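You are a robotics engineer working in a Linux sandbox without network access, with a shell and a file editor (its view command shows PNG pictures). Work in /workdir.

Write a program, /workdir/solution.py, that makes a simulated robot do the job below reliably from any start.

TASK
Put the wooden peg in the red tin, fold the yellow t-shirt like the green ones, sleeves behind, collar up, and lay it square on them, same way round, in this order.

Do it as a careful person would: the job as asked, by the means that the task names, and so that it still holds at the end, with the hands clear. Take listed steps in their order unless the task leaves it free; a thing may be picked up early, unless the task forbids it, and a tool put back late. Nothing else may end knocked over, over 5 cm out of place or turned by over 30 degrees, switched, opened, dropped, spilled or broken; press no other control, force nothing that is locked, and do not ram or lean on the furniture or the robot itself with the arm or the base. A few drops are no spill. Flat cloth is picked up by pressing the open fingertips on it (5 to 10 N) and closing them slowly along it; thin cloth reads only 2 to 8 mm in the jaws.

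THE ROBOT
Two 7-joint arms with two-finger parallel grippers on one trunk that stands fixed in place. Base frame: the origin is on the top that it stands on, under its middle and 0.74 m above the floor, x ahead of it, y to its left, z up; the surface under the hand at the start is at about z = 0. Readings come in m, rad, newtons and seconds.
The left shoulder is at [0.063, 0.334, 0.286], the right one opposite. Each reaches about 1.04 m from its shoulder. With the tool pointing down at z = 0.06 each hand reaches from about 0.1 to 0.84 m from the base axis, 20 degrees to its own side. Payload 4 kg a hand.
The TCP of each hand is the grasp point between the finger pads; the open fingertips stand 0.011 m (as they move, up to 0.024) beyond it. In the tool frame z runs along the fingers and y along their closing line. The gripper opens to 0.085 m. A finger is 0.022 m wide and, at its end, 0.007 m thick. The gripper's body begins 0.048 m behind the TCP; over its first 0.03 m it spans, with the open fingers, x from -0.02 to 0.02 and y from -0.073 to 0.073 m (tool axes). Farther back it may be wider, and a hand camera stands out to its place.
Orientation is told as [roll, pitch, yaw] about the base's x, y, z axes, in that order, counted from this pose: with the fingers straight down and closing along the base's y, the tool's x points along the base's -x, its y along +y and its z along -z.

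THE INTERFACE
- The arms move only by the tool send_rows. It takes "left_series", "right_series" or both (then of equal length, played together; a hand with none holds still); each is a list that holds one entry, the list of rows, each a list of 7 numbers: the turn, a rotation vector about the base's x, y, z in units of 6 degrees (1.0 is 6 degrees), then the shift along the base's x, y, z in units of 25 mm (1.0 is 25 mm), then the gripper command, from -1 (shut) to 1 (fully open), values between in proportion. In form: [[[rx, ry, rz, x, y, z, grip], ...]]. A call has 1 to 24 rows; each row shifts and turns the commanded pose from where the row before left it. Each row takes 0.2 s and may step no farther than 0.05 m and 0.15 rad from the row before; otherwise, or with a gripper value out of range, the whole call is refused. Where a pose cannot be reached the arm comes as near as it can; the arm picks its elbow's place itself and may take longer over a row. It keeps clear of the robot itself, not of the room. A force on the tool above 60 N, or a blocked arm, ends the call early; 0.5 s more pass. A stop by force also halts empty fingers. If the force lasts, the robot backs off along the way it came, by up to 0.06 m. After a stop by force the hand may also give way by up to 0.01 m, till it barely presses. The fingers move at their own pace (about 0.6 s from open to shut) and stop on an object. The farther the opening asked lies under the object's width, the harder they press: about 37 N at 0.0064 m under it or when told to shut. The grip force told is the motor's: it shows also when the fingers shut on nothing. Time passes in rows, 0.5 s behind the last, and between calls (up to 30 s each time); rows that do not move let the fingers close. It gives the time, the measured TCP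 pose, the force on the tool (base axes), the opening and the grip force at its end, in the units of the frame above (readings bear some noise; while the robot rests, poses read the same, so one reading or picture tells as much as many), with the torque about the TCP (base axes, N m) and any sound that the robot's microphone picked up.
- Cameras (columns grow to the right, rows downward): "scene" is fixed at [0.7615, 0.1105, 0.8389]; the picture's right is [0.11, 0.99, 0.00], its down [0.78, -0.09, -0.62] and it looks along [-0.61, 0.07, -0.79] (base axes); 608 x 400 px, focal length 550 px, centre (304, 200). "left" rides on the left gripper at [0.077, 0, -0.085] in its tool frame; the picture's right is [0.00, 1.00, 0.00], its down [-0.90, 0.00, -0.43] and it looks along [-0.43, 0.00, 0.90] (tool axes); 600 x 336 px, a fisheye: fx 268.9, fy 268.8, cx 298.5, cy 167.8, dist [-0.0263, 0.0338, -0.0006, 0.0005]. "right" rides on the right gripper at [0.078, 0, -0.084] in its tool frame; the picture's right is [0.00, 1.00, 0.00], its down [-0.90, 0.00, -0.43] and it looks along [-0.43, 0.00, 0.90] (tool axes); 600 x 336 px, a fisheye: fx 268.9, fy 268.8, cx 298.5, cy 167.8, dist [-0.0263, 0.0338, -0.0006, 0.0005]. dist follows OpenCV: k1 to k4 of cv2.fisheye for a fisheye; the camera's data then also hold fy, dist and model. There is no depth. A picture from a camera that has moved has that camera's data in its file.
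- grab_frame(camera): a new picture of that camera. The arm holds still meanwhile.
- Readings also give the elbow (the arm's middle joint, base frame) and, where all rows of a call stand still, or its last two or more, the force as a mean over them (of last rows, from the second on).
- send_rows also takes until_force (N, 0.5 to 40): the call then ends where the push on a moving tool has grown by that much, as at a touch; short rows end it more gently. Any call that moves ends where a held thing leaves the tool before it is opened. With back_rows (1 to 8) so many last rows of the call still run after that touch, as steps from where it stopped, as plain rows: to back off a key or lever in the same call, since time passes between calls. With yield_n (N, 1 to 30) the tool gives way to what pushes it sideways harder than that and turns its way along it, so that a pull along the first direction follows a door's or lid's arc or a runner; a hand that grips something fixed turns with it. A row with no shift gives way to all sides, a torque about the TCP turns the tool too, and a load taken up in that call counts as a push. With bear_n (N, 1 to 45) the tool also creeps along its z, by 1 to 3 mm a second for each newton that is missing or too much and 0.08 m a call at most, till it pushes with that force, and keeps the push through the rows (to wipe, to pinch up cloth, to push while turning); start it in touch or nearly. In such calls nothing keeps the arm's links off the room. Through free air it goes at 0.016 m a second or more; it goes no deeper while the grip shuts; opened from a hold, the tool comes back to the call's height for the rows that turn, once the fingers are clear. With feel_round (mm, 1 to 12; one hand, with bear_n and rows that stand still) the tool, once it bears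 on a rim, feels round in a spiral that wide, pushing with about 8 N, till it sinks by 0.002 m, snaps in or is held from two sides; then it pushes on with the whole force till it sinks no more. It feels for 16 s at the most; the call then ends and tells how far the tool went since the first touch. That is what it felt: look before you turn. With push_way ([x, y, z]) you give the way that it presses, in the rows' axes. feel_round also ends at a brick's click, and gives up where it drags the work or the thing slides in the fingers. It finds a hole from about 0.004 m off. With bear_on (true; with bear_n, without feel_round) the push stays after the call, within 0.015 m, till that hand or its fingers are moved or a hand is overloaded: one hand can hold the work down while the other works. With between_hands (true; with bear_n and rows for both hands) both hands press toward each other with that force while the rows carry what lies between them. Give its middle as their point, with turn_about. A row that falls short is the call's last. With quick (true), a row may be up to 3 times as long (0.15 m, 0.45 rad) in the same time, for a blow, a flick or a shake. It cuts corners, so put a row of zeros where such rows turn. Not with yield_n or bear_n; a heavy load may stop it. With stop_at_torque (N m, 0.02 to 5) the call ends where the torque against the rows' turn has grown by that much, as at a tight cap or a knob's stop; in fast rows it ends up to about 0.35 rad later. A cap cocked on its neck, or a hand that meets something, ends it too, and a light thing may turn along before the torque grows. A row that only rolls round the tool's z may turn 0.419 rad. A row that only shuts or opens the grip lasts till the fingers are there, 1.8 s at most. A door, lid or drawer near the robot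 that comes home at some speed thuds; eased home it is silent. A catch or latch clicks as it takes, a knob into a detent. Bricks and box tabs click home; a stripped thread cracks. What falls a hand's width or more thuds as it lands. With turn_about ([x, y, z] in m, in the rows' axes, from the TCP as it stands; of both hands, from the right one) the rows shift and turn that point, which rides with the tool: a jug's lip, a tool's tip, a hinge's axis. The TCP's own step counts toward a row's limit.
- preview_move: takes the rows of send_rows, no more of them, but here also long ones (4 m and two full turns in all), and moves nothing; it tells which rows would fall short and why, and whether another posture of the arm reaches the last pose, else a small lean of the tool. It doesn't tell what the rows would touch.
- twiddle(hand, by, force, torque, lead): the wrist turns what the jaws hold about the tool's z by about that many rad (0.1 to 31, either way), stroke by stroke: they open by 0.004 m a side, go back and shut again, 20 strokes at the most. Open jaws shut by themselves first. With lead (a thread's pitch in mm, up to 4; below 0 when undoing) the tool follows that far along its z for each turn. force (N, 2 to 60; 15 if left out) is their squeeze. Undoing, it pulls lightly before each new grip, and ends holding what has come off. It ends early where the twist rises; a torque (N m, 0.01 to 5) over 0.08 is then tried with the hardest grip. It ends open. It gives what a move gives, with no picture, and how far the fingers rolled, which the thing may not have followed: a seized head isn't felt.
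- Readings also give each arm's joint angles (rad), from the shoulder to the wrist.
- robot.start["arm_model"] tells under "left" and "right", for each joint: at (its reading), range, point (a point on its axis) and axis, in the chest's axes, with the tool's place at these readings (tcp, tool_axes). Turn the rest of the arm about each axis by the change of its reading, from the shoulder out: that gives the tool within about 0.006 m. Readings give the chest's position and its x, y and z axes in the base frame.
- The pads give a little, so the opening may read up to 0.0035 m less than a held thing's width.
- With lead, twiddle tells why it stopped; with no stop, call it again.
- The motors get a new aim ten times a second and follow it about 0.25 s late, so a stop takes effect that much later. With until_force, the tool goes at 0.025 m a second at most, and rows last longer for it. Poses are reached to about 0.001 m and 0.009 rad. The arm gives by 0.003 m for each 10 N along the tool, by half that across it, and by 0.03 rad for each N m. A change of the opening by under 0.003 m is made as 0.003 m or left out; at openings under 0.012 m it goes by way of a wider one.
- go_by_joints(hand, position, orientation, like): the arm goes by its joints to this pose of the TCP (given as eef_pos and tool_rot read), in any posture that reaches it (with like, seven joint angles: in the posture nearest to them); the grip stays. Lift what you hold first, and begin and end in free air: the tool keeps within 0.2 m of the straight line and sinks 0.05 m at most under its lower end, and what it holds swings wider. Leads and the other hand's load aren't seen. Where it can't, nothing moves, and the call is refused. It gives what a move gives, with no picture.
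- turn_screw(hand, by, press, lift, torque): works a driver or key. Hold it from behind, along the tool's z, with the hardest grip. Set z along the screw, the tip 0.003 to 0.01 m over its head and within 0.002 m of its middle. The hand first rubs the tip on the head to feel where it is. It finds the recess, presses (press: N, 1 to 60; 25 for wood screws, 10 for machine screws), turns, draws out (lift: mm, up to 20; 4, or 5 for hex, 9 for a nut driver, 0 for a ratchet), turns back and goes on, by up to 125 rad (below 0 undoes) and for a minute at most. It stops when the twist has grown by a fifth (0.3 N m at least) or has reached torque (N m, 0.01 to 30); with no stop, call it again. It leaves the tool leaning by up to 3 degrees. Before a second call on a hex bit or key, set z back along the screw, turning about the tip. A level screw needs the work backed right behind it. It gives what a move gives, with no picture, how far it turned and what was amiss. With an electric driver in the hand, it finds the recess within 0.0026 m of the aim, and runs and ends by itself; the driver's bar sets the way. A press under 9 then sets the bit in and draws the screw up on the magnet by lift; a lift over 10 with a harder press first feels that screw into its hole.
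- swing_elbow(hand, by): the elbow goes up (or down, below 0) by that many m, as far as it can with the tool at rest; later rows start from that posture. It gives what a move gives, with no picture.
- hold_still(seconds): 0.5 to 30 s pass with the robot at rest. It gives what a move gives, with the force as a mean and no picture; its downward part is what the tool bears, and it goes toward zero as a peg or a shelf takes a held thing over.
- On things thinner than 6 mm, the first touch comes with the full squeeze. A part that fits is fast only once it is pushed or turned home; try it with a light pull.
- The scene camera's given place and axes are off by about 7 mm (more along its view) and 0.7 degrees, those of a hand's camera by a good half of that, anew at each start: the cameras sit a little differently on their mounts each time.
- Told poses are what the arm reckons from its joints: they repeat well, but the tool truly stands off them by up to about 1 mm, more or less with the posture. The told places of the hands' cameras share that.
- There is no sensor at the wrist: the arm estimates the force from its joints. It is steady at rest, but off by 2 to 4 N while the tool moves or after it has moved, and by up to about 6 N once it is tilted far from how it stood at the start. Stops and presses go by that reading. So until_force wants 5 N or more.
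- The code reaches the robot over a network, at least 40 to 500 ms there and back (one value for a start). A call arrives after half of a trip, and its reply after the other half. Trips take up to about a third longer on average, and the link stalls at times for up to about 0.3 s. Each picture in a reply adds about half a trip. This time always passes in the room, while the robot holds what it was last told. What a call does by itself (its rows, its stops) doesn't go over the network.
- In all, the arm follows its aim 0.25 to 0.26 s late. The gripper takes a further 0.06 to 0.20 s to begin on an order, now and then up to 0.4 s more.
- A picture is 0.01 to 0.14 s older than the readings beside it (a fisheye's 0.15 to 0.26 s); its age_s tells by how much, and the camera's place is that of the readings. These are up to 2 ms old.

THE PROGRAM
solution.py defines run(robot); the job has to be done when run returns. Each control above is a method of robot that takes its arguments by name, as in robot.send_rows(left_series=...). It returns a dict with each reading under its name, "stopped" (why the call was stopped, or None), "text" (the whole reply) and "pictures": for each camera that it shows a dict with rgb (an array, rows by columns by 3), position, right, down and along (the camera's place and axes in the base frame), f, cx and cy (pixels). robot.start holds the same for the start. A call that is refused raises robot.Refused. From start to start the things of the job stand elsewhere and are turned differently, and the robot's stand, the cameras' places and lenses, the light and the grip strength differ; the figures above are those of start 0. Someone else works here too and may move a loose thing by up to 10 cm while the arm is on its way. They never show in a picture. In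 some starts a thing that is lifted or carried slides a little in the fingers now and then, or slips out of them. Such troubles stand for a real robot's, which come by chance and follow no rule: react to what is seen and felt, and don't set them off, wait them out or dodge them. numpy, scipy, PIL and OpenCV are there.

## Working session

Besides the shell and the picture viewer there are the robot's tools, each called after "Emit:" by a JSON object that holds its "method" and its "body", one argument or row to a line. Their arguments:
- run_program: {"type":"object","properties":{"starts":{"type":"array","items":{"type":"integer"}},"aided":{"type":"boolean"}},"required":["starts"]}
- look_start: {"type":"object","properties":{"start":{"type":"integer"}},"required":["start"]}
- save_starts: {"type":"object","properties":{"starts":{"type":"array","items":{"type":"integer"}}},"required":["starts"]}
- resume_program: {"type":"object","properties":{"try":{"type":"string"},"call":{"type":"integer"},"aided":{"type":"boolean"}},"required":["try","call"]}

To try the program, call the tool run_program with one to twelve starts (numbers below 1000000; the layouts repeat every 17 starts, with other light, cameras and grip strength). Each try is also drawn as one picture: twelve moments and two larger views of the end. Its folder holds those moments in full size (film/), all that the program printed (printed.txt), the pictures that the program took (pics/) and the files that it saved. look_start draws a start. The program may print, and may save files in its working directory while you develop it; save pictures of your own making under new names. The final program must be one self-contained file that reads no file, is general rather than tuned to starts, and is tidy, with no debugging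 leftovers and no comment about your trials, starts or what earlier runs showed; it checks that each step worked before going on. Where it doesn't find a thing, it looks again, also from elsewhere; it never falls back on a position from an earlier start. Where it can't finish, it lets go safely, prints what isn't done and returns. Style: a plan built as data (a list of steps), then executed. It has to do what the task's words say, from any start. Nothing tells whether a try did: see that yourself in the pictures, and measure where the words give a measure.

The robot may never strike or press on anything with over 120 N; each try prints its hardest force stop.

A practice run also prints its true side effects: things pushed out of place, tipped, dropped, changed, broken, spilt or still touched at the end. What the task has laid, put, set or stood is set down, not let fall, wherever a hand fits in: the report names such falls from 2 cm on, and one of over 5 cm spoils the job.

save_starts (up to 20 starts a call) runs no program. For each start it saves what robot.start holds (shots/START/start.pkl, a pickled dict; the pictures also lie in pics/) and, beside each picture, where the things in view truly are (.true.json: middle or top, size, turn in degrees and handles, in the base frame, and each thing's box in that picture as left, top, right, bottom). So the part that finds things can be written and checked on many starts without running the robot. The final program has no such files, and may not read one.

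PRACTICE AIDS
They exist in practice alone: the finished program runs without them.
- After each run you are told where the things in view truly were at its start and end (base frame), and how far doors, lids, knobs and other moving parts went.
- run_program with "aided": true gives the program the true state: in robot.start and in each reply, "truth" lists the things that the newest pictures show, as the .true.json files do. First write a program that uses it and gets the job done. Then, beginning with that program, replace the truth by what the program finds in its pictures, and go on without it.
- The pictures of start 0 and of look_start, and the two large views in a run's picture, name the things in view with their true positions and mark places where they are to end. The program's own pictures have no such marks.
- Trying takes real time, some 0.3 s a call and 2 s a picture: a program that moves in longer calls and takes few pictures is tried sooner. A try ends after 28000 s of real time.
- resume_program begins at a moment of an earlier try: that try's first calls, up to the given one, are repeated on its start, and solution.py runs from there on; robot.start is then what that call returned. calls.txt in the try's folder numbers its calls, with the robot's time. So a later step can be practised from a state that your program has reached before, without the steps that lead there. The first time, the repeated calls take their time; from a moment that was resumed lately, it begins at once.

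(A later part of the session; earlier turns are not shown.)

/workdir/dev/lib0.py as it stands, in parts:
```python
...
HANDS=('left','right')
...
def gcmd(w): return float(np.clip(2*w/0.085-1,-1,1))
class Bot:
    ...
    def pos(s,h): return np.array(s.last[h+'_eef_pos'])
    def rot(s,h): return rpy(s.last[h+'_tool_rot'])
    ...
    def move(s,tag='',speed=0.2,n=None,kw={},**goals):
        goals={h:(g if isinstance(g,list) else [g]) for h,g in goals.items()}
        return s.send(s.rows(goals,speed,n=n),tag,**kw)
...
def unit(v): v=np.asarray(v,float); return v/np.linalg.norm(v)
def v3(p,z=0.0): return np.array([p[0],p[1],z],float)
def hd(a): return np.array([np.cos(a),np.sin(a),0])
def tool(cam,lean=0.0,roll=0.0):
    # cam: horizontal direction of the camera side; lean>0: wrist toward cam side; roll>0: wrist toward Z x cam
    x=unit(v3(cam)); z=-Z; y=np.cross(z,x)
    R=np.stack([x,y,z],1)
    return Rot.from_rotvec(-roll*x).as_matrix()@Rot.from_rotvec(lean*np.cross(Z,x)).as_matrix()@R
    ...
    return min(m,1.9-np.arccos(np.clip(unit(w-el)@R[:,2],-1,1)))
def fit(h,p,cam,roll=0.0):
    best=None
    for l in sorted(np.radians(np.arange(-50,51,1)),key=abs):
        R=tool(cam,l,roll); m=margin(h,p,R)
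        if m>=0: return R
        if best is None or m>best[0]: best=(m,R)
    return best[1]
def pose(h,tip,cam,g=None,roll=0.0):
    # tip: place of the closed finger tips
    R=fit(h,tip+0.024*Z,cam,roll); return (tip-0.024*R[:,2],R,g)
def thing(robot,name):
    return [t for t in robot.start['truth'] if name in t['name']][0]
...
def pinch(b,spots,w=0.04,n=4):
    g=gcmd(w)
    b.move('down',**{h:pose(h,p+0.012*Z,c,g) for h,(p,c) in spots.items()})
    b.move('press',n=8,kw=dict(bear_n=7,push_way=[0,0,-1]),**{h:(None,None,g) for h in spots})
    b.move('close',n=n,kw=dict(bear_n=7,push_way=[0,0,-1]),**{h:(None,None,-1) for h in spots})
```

View /workdir/view/s.png

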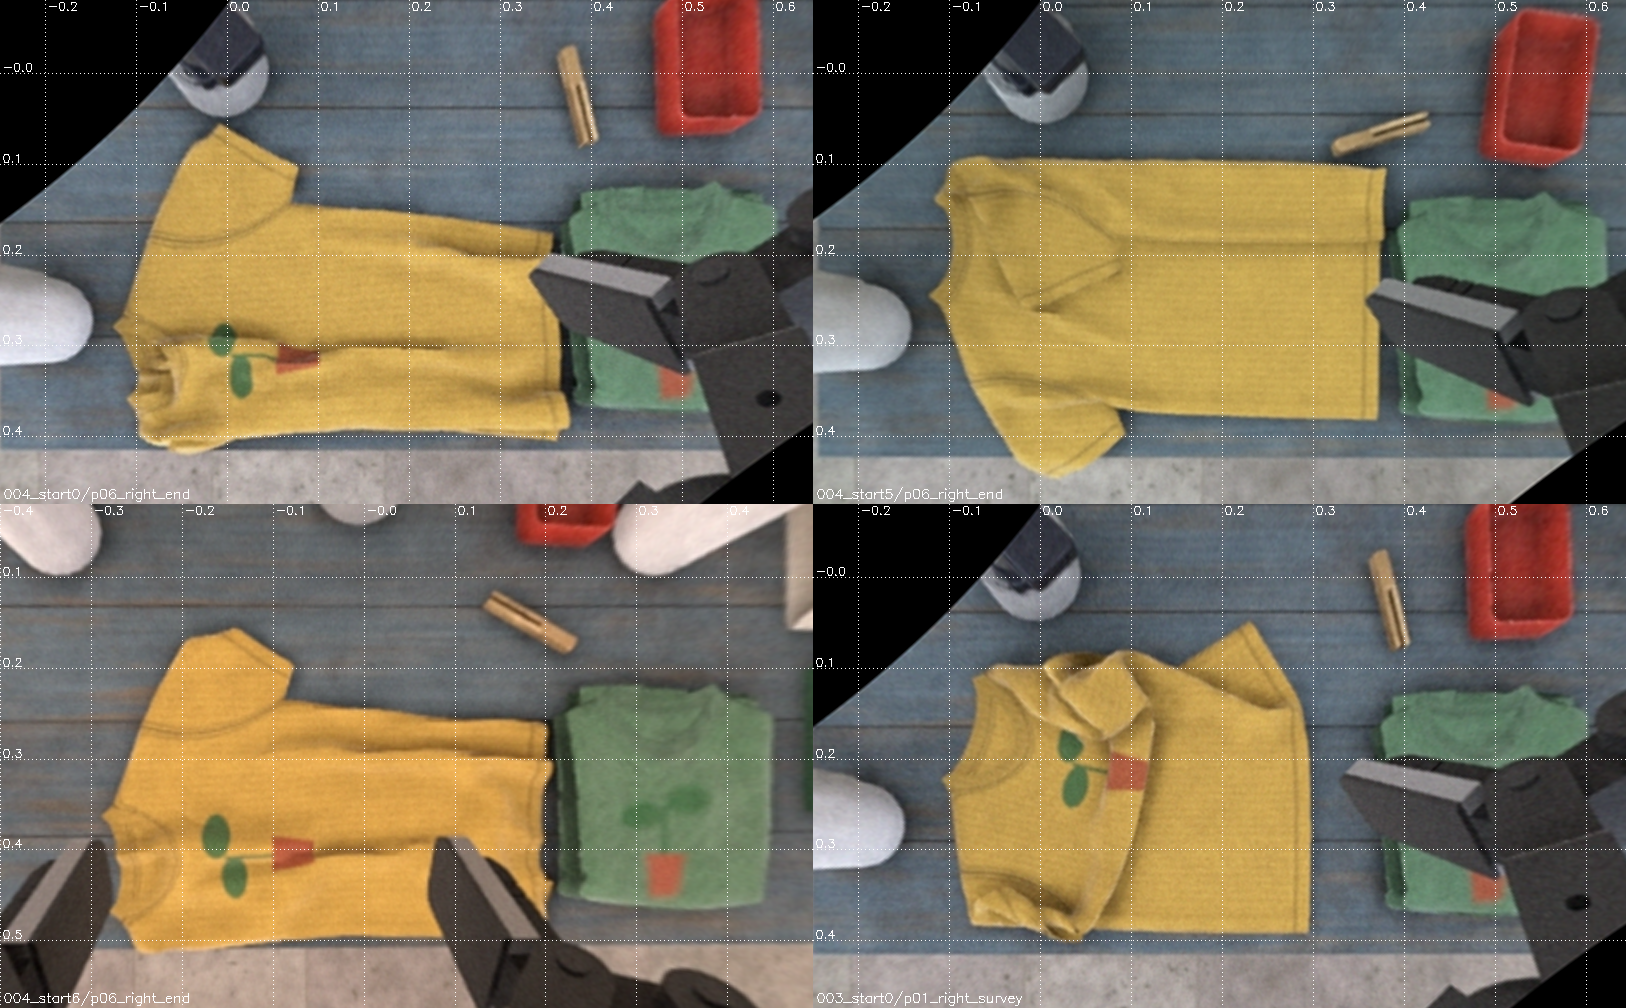

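```bash
cd /workdir; cat >> dev/lib0.py <<'EOF'
def log(s,tag):
    L=s.last
    print(f"[{tag}] t={L['t']} real={time.time()-s.t0:.0f} stop={L['stopped']}", *[f"| {h[0]}: {np.round(L[h+'_eef_pos'],3).tolist()} w={L[h+'_width']} g={L[h+'_grasp_force']} Fz={L[h+'_ft_force'][2]} el={np.round(L[h+'_elbow'],2).tolist()}" for h in HANDS],*[k+':'+str(v)[:200] for k,v in L.items() if 'short' in k or 'note' in k or 'sound' in k],flush=True)
Bot.log=log
def snap(s,cam,tag=''):
    r=s.r.grab_frame(camera=cam); p=r['pictures'][cam]; s.n+=1
    pickle.dump(p,open(f'p{s.n:02d}_{cam}_{tag}.pkl','wb'))
    for t in r.get('truth',[]) or []:
        if 'yellow' in t['name']: s.T=t
    return p
Bot.snap=snap
def two(b,tag,L,R,**k):
    return b.move(tag,left=[pose('left',*w) for w in L],right=[pose('right',*w) for w in R],**k)
def release(b,w=0.03,up=0.16):
    g=gcmd(w)
    b.move('open',left=(None,None,g),right=(None,None,g),n=1)
    b.move('away',**{h:[(b.pos(h)-0.03*b.rot(h)[:,2],None,g),(b.pos(h)-0.04*b.rot(h)[:,2]+up*Z,None,g)] for h in HANDS})
def turn_to(b,tag,goals,speed=0.24):
    # goals: hand->(pos,R,g): goes by way of a middle pose whose yaw keeps inside the wrist's range
    out={}
    for h,(p,R,g) in goals.items():
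        def yaw(R):
            x=R[:,0]+0*Z; y=R[:,1]; a=np.arctan2(-y[0],y[1]); return (a-0.8)%(2*np.pi)+0.8-2*np.pi
        a0,a1=yaw(b.rot(h)),yaw(R); pm=(b.pos(h)+p)/2; pm[2]=max(b.pos(h)[2],p[2])*0.75+0.25*pm[2]
        out[h]=[(pm,fit(h,pm,-hd((a0+a1)/2)),g),(p,R,g)]
    b.move(tag,speed=speed,**out)
def survey(b,u,v,ve,tag,uc=0.15,vc=None):
    c=uc*u+(ve-0.09 if vc is None else vc)*v+0.45*Z
    turn_to(b,'look',{'left':(np.array([0.33,0.40,0.36]),tool(u),gcmd(0.04)),'right':(c,tool(-v,-0.22),1)})
    b.snap('right',tag); b.snap('scene',tag); print('   truth',b.T['own_corners'],b.T['neck'],b.T['top_z'])
def grab(b,spots,w=0.04):
    g=gcmd(w)
    turn_to(b,'over',{h:pose(h,p+0.13*Z,c,g) for h,(p,c) in spots.items()})
    pinch(b,spots,w)
EOF
cat > dev/e3.py <<'EOF'
VAR={0.492:'A1',0.491:'A2',0.476:'A1',0.483:'A3',0.496:'B1',0.468:'B2',0.448:'B3'}
def run(robot):
    b=Bot(robot); T=thing(robot,'yellow'); A,B=[v3(c) for c in T['own_corners'][:2]]
    var=VAR[round(A[0],3)]; print('variant',var)
    A0=np.array([0.492,-0.066,0]); B0=np.array([0.204,0.131,0])
    d=np.arctan2(*(B-A)[1::-1])-np.arctan2(*(B0-A0)[1::-1]); Rd=Rot.from_rotvec(d*Z).as_matrix()
    tf=lambda p: Rd@(v3(p)-A0)+A
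    S=tf([0.149,-0.248]); H=tf([0.4216,-0.028]); aS=hd(np.radians(27)+d); aH=hd(np.radians(48.5)+d)
    pile=thing(robot,'folded'); B_=pile['yaw']>70; P=v3(pile['centre']); pu=hd(np.radians(pile['yaw'])); pv=np.cross(pu,Z)
    u=hd(np.pi/2 if B_ else np.pi/4); v=np.cross(u,Z); ve=0.51 if B_ else 0.41
    uh=P@u-0.108-0.045
    b.move('up',left=([0.38,0.3,0.36],None,None))
    grab(b,{'left':(H,aH),'right':(S,aS)})
    L=0.41; mid=(S+H)/2
    def bar(tag,ws,**k):
        two(b,tag,[(v3(c,z)+ax*l/2,ax,-1,r) for c,z,l,ax,r in ws],[(v3(c,z)-ax*l/2,ax,-1,r) for c,z,l,ax,r in ws],**k)
    def frame(sign):
        N=v3(b.T['neck']); C=v3(b.T['own_corners'][1]); a=np.arctan2(*(C-N)[1::-1])-sign*np.arctan2(0.18,0.465)
        ax=hd(a); lat=sign*np.cross(Z,ax); O=N-0.02*ax
        print('   frame',np.degrees(a),O,np.linalg.norm(C-N))
        return O,ax,lat
    if var[0]=='A':
        uc=(uh-L/2)*u; vf=ve-0.015
        bar('lift',[(mid,0.06,0.36,unit(H-S),0),(mid-0.04*v,0.2,0.385,u,0),(uc+(vf-0.24)*v,0.37,L,u,0),(uc+(vf-0.285)*v,0.35,L,u,0)])
        bar('lay',[(uc+(vf-0.285)*v,0.285,L,u,0),(uc+(vf-0.15)*v,0.135,L,u,-0.1),(uc+(vf-0.04)*v,0.04,L,u,-0.15),(uc+vf*v,0.02,L,u,-0.15)],speed=0.15)
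        release(b); survey(b,u,v,ve,'fold1')
        O,ax,lat=frame(1)
        S2=O+0.052*ax+0.10*lat; H2=O+0.465*ax+0.10*lat; m=(S2+H2)/2; L=0.413
        grab(b,{'left':(H2,ax),'right':(S2,ax)})
        path={'A1':[(0.03,0.07),(0.09,0.14),(0.16,0.17),(0.17,0.13),(0.09,0.065),(0.0,0.015)],
              'A2':[(0.03,0.07),(0.09,0.14),(0.15,0.165),(0.13,0.14),(0.05,0.075),(0.0,0.02)],
              'A3':[(0.03,0.07),(0.09,0.14),(0.19,0.17),(0.20,0.10),(0.12,0.04),(0.0,0.015)]}[var]
        bar('tuck',[(m-x*lat,z,L,ax,0) for x,z in path[:3]],speed=0.15); b.snap('left','tuck')
        bar('tuck',[(m-x*lat,z,L,ax,0) for x,z in path[3:]],speed=0.12)
        release(b); survey(b,u,v,ve,'fold2')
        M=O+0.247*ax
        grab(b,{'left':(M+0.08*lat,lat),'right':(M-0.08*lat,-lat)})
        def bar2(tag,ws,**k):
            two(b,tag,[(v3(c,z)+d*0.08,d,-1,r) for c,z,d,r in ws],[(v3(c,z)-d*0.08,-d,-1,-r) for c,z,d,r in ws],**k)
        bar2('lift2',[(M,0.15,lat,0),(M,0.33,lat,0)],speed=0.15); b.snap('scene','hang')
        bar2('carry',[((M+P)/2-0.04*v,0.33,unit(lat+pu),0),(P-0.13*pv,0.32,pu,0)],speed=0.15); b.snap('scene','hang')
        bar2('place',[(P-0.125*pv,0.275,pu,0),(P-0.0*pv,0.15,pu,0),(P+0.08*pv,0.085,pu,0),(P+0.115*pv,0.06,pu,0)],speed=0.12)
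        release(b); survey(b,u,v,ve,'end',uc=0.3)
    else:
        ax=hd(np.radians(105)); lat=np.cross(ax,Z)
        C=-0.04*u+0.315*v; S1=C+0.052*ax; m=S1+L/2*ax
        bar('lift',[(mid,0.06,0.36,unit(H-S),0),(mid-0.02*v,0.2,0.385,u,0),(m+0.22*lat,0.38,L,unit(u+ax),0),(m+0.35*lat,0.38,L,ax,0)])
        bar('lay',[(m+0.35*lat,0.35,L,ax,0),(m+0.27*lat,0.265,L,ax,0),(m+0.13*lat,0.12,L,ax,0),(m+0.04*lat,0.045,L,ax,0),(m,0.025,L,ax,0)],speed=0.15)
        release(b); survey(b,u,v,ve,'fold1',vc=0.24)
        O,ax,lat=frame(-1); f=0.107
        SL=O+0.125*ax+0.205*lat; HL=O+0.465*ax+0.158*lat
        grab(b,{'left':(HL,ax),'right':(SL,ax)})
        ts=np.linspace(0,np.pi,7)[1:]
        arc=lambda al,l:[(O+al*ax+(f+(l-f)*np.cos(t)+0.012*t/np.pi)*lat+(0.8*(l-f)*np.sin(t)+0.015*t/np.pi)*Z,ax,-1) for t in ts]
        two(b,'side',arc(0.465,0.158),arc(0.125,0.205),speed=0.12)
        release(b); survey(b,u,v,ve,'fold2',vc=0.24)
        def bar2(tag,ws,**k):
            two(b,tag,[(v3(c,z)+d*0.08,d,-1,r) for c,z,d,r in ws],[(v3(c,z)-d*0.08,-d,-1,-r) for c,z,d,r in ws],**k)
        K=O+0.06*ax
        grab(b,{'left':(K+0.08*lat,lat),'right':(K-0.08*lat,-lat)})
        if var=='B3':
            bar2('lift2',[(K+0.04*ax,0.12,lat,0),(K+0.15*ax,0.32,lat,0),(K+0.25*ax+0.05*lat,0.49,lat,0)],speed=0.15); b.snap('scene','hang')
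            bar2('carry',[(P-0.12*pv-0.1*pu,0.49,unit(lat+pu),0),(P-0.125*pv,0.48,pu,0)],speed=0.15); b.snap('scene','hang')
            bar2('place',[(P-0.125*pv,0.46,pu,0),(P+0.0*pv,0.34,pu,0),(P+0.10*pv,0.24,pu,0),(P+0.02*pv,0.16,pu,0),(P-0.07*pv,0.07,pu,0)],speed=0.12)
        else:
            F=O+0.247*ax; r=0.187
            bar2('half',[(F-(r*np.cos(t)+0.012*t/np.pi)*ax,0.7*r*np.sin(t)+0.02*t/np.pi,lat,0) for t in ts],speed=0.14)
            release(b); survey(b,u,v,ve,'fold3',vc=0.24)
            K=F+(0.175 if var=='B1' else 0.025)*ax
            grab(b,{'left':(K+0.08*lat+0.008*Z,lat),'right':(K-0.08*lat+0.008*Z,-lat)})
            M=F+0.1*ax+0.03*lat
            bar2('lift2',[((K+M)/2,0.12,lat,0),(M,0.3,lat,0)],speed=0.15); b.snap('scene','hang')
            s=1 if var=='B1' else -1; e=0.062 if var=='B1' else 0.11
            bar2('carry',[((M+P)/2,0.32,unit(lat+pu),0),(P+s*0.13*pv,0.31,pu,0)],speed=0.15); b.snap('scene','hang')
            bar2('place',[(P+s*0.125*pv,0.16+e,pu,0),(P+0*pv,0.04+e,pu,0),(P-s*e*pv,0.06,pu,0)],speed=0.12)
        release(b); survey(b,u,v,ve,'end',uc=0.3)
EOF
cat dev/lib0.py dev/e3.py > solution.py
cat > dev/fake.py <<'EOF'
# kinematics-free stand-in for the robot: catches programming errors before a real try
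import pickle,json,sys,os,numpy as np,tempfile
from scipy.spatial.transform import Rotation as Rot
class Fake:
    class Refused(Exception): pass
    def __init__(s,i):
        s.start=pickle.load(open(f'/workdir/shots/{i}/start.pkl','rb')); th=[]
        for c in ['scene','right','left']: th+=json.load(open(f'/workdir/shots/{i}/pics/000_{c}.true.json'))['things']
        s.start['truth']=th; s.s=dict(s.start)
    def send_rows(s,**k):
        s.s=dict(s.s)
        for h in('left','right'):
            if h+'_series' in k:
                rows=k[h+'_series'][0]; assert 1<=len(rows)<=24
                for r in rows:
                    r=np.array(r); assert np.linalg.norm(r[:3])*np.radians(6)<=0.15 and np.linalg.norm(r[3:6])<=2 and abs(r[6])<=1,r
                    s.s[h+'_eef_pos']=(np.array(s.s[h+'_eef_pos'])+r[3:6]*0.025).tolist()
                    s.s[h+'_tool_rot']=(Rot.from_rotvec(r[:3]*np.radians(6))*Rot.from_euler('xyz',s.s[h+'_tool_rot'])).as_euler('xyz').tolist()
        s.s['t']=round(s.s['t']+0.2*len(rows)+0.7,1); return s.s
    def grab_frame(s,camera): return s.s
if __name__=='__main__':
    src=open('/workdir/solution.py').read(); os.chdir(tempfile.mkdtemp())
    for i in sys.argv[1:]:
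        g={}; exec(src,g); g['run'](Fake(int(i)))
EOF
python3 dev/fake.py 0 1 3 5 2 4 2>&1 | grep -E "variant|Error|line|look" | cut -c1-60 | uniq | tail -30
```

```text
variant A1
[look] t=26.0 real=0 stop=None | l: [0.33, 0.4, 0.36] w=0.08
[look] t=46.5 real=0 stop=None | l: [0.33, 0.4, 0.36] w=0.08
[look] t=77.0 real=0 stop=None | l: [0.439, 0.315, 0.354] w=
[look] t=80.1 real=0 stop=None | l: [0.33, 0.4, 0.36] w=0.08
variant A2
[look] t=26.2 real=0 stop=None | l: [0.33, 0.4, 0.36] w=0.08
[look] t=46.7 real=0 stop=None | l: [0.33, 0.4, 0.36] w=0.08
[look] t=75.8 real=0 stop=None | l: [0.33, 0.4, 0.36] w=0.08
variant A3
[look] t=25.6 real=0 stop=None | l: [0.33, 0.4, 0.36] w=0.08
[look] t=46.7 real=0 stop=None | l: [0.33, 0.4, 0.36] w=0.08
[look] t=77.2 real=0 stop=None | l: [0.434, 0.307, 0.354] w=
[look] t=80.5 real=0 stop=None | l: [0.33, 0.4, 0.36] w=0.08
variant B1
[look] t=26.2 real=0 stop=None | l: [0.33, 0.4, 0.36] w=0.08
[look] t=43.0 real=0 stop=None | l: [0.33, 0.4, 0.36] w=0.08
[look] t=62.2 real=0 stop=None | l: [0.33, 0.4, 0.36] w=0.08
[look] t=90.4 real=0 stop=None | l: [0.4, 0.354, 0.354] w=0.
[look] t=93.7 real=0 stop=None | l: [0.33, 0.4, 0.36] w=0.08
variant B2
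[look] t=27.0 real=0 stop=None | l: [0.33, 0.4, 0.36] w=0.08
[look] t=43.8 real=0 stop=None | l: [0.33, 0.4, 0.36] w=0.08
[look] t=62.8 real=0 stop=None | l: [0.33, 0.4, 0.36] w=0.08
[look] t=89.4 real=0 stop=None | l: [0.456, 0.31, 0.353] w=0
[look] t=92.9 real=0 stop=None | l: [0.33, 0.4, 0.36] w=0.08
variant B3
[look] t=27.2 real=0 stop=None | l: [0.33, 0.4, 0.36] w=0.08
[look] t=44.2 real=0 stop=None | l: [0.33, 0.4, 0.36] w=0.08
[look] t=73.7 real=0 stop=None | l: [0.33, 0.4, 0.36] w=0.08
```

```bash
cd /workdir; python3 - <<'EOF'
s=open('dev/lib0.py').read()
s=s.replace("def fit(h,p,cam,roll=0.0):","def fit(h,p,cam,roll=0.0,pref=0.0):").replace("key=abs):","key=lambda l:abs(l-pref)):")
s=s.replace("def pose(h,tip,cam,g=None,roll=0.0):","def pose(h,tip,cam,g=None,roll=0.0,pref=0.0):").replace("fit(h,tip+0.024*Z,cam,roll)","fit(h,tip+0.024*Z,cam,roll,pref)")
s=s.replace("pose(h,p+0.012*Z,c,g) for h,(p,c) in","pose(h,p+0.012*Z,c,g,0,*x) for h,(p,c,*x) in").replace("pose(h,p+0.13*Z,c,g) for h,(p,c) in","pose(h,p+0.13*Z,c,g,0,*x) for h,(p,c,*x) in")
open('dev/lib0.py','w').write(s)
s=open('dev/e3.py').read()
s=s.replace("""        grab(b,{'left':(M+0.08*lat,lat),'right':(M-0.08*lat,-lat)})
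        def bar2(tag,ws,**k):
            two(b,tag,[(v3(c,z)+d*0.08,d,-1,r) for c,z,d,r in ws],[(v3(c,z)-d*0.08,-d,-1,-r) for c,z,d,r in ws],**k)
""","""        tw=Rot.from_rotvec(-0.4*Z).as_matrix()
        grab(b,{'left':(M+0.08*lat,tw@lat,0.15),'right':(M-0.08*lat,lat,-0.2)})
        def bar2(tag,ws,**k):
            two(b,tag,[(v3(c,z)+d*0.08,tw@d,-1,r,0.15) for c,z,d,r in ws],[(v3(c,z)-d*0.08,d,-1,r,-0.2) for c,z,d,r in ws],**k)
""")
i=s.index("        ax=hd(np.radians(105))")
s=s[:i]+'''        ax=u; lat=v; m=(uh-L/2)*u+(ve-0.32)*v
        bar('lift',[(mid,0.06,0.36,unit(H-S),0),(mid-0.02*v,0.2,0.385,u,0),(m+0.26*lat,0.38,L,ax,0),(m+0.345*lat,0.38,L,ax,0)])
        bar('lay',[(m+0.345*lat,0.35,L,ax,0),(m+0.27*lat,0.265,L,ax,0),(m+0.13*lat,0.12,L,ax,0),(m+0.04*lat,0.045,L,ax,0),(m,0.03,L,ax,0)],speed=0.15)
        release(b); survey(b,u,v,ve,'fold1')
        O,ax,lat=frame(-1); f=0.107
        SL=O+0.125*ax+0.195*lat; HL=O+0.465*ax+0.158*lat
        grab(b,{'left':(HL,ax),'right':(SL,ax)})
        ts=np.linspace(0,np.pi,7)[1:]
        arc=lambda al,l:[(O+al*ax+(f+(l-f)*np.cos(t)+0.012*t/np.pi)*lat+(0.8*(l-f)*np.sin(t)+0.015*t/np.pi)*Z,ax,-1) for t in ts]
        two(b,'side',arc(0.465,0.158),arc(0.125,0.195),speed=0.12)
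        release(b); survey(b,u,v,ve,'fold2')
        def bar2(tag,ws,**k):
            two(b,tag,[(v3(c,z)-lat*0.08,ax,-1,0.08,0.35) for c,z in ws],[(v3(c,z)+lat*0.08,ax,-1,-0.08,0.1) for c,z in ws],**k)
        K=O+0.06*ax
        grab(b,{'left':(K-0.08*lat,ax,0.5),'right':(K+0.08*lat,ax,0.1)})
        F=O+0.247*ax; r=0.187
        bar2('half',[(F-(r*np.cos(t)+0.012*t/np.pi)*ax,0.7*r*np.sin(t)+0.02*t/np.pi) for t in ts],speed=0.14)
        release(b); survey(b,u,v,ve,'fold3')
        K=F+0.10*ax+0.08*lat
        grab(b,{'left':(K+0.08*ax+0.008*Z,ax,0.15),'right':(K-0.08*ax+0.008*Z,ax,-0.2)})
        def bar2(tag,ws,**k):
            two(b,tag,[(v3(c,z)+d*0.08,d,-1,0,0.15) for c,z,d in ws],[(v3(c,z)-d*0.08,d,-1,0,-0.2) for c,z,d in ws],**k)
        M=K-0.09*lat
        bar2('lift2',[((K+M)/2,0.12,ax),(M,0.28,ax)],speed=0.15); b.snap('scene','hang')
        Q=P+0.02*pv
        bar2('carry',[((M+Q)/2,0.29,unit(ax-pv)),(Q-0.11*pu,0.27,-pv)],speed=0.15); b.snap('scene','hang')
        bar2('place',[(Q-0.107*pu,0.22,-pv),(Q,0.125,-pv),(Q+0.08*pu,0.065,-pv)],speed=0.12)
        release(b); survey(b,u,v,ve,'end',uc=0.3)
'''
open('dev/e3.py','w').write(s)
EOF
cat dev/lib0.py dev/e3.py > solution.py; python3 dev/fake.py 0 5 2>&1 | grep -E "variant|Error|line|place" | cut -c1-260 | uniq | tail -30
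```

```text
variant A1
[place] t=65.2 real=0 stop=None | l: [0.659, 0.146, 0.084] w=0.0852 g=0.1 Fz=0.0 el=[0.23, 0.23, 0.66] | r: [0.546, 0.022, 0.084] w=0.0852 g=0.0 Fz=0.0 el=[0.17, -0.2, 0.67]
variant B1
[place] t=80.9 real=0 stop=None | l: [0.533, 0.266, 0.089] w=0.0853 g=0.0 Fz=0.0 el=[0.15, 0.31, 0.7] | r: [0.645, 0.162, 0.086] w=0.0853 g=0.0 Fz=0.0 el=[0.16, -0.23, 0.68]
```

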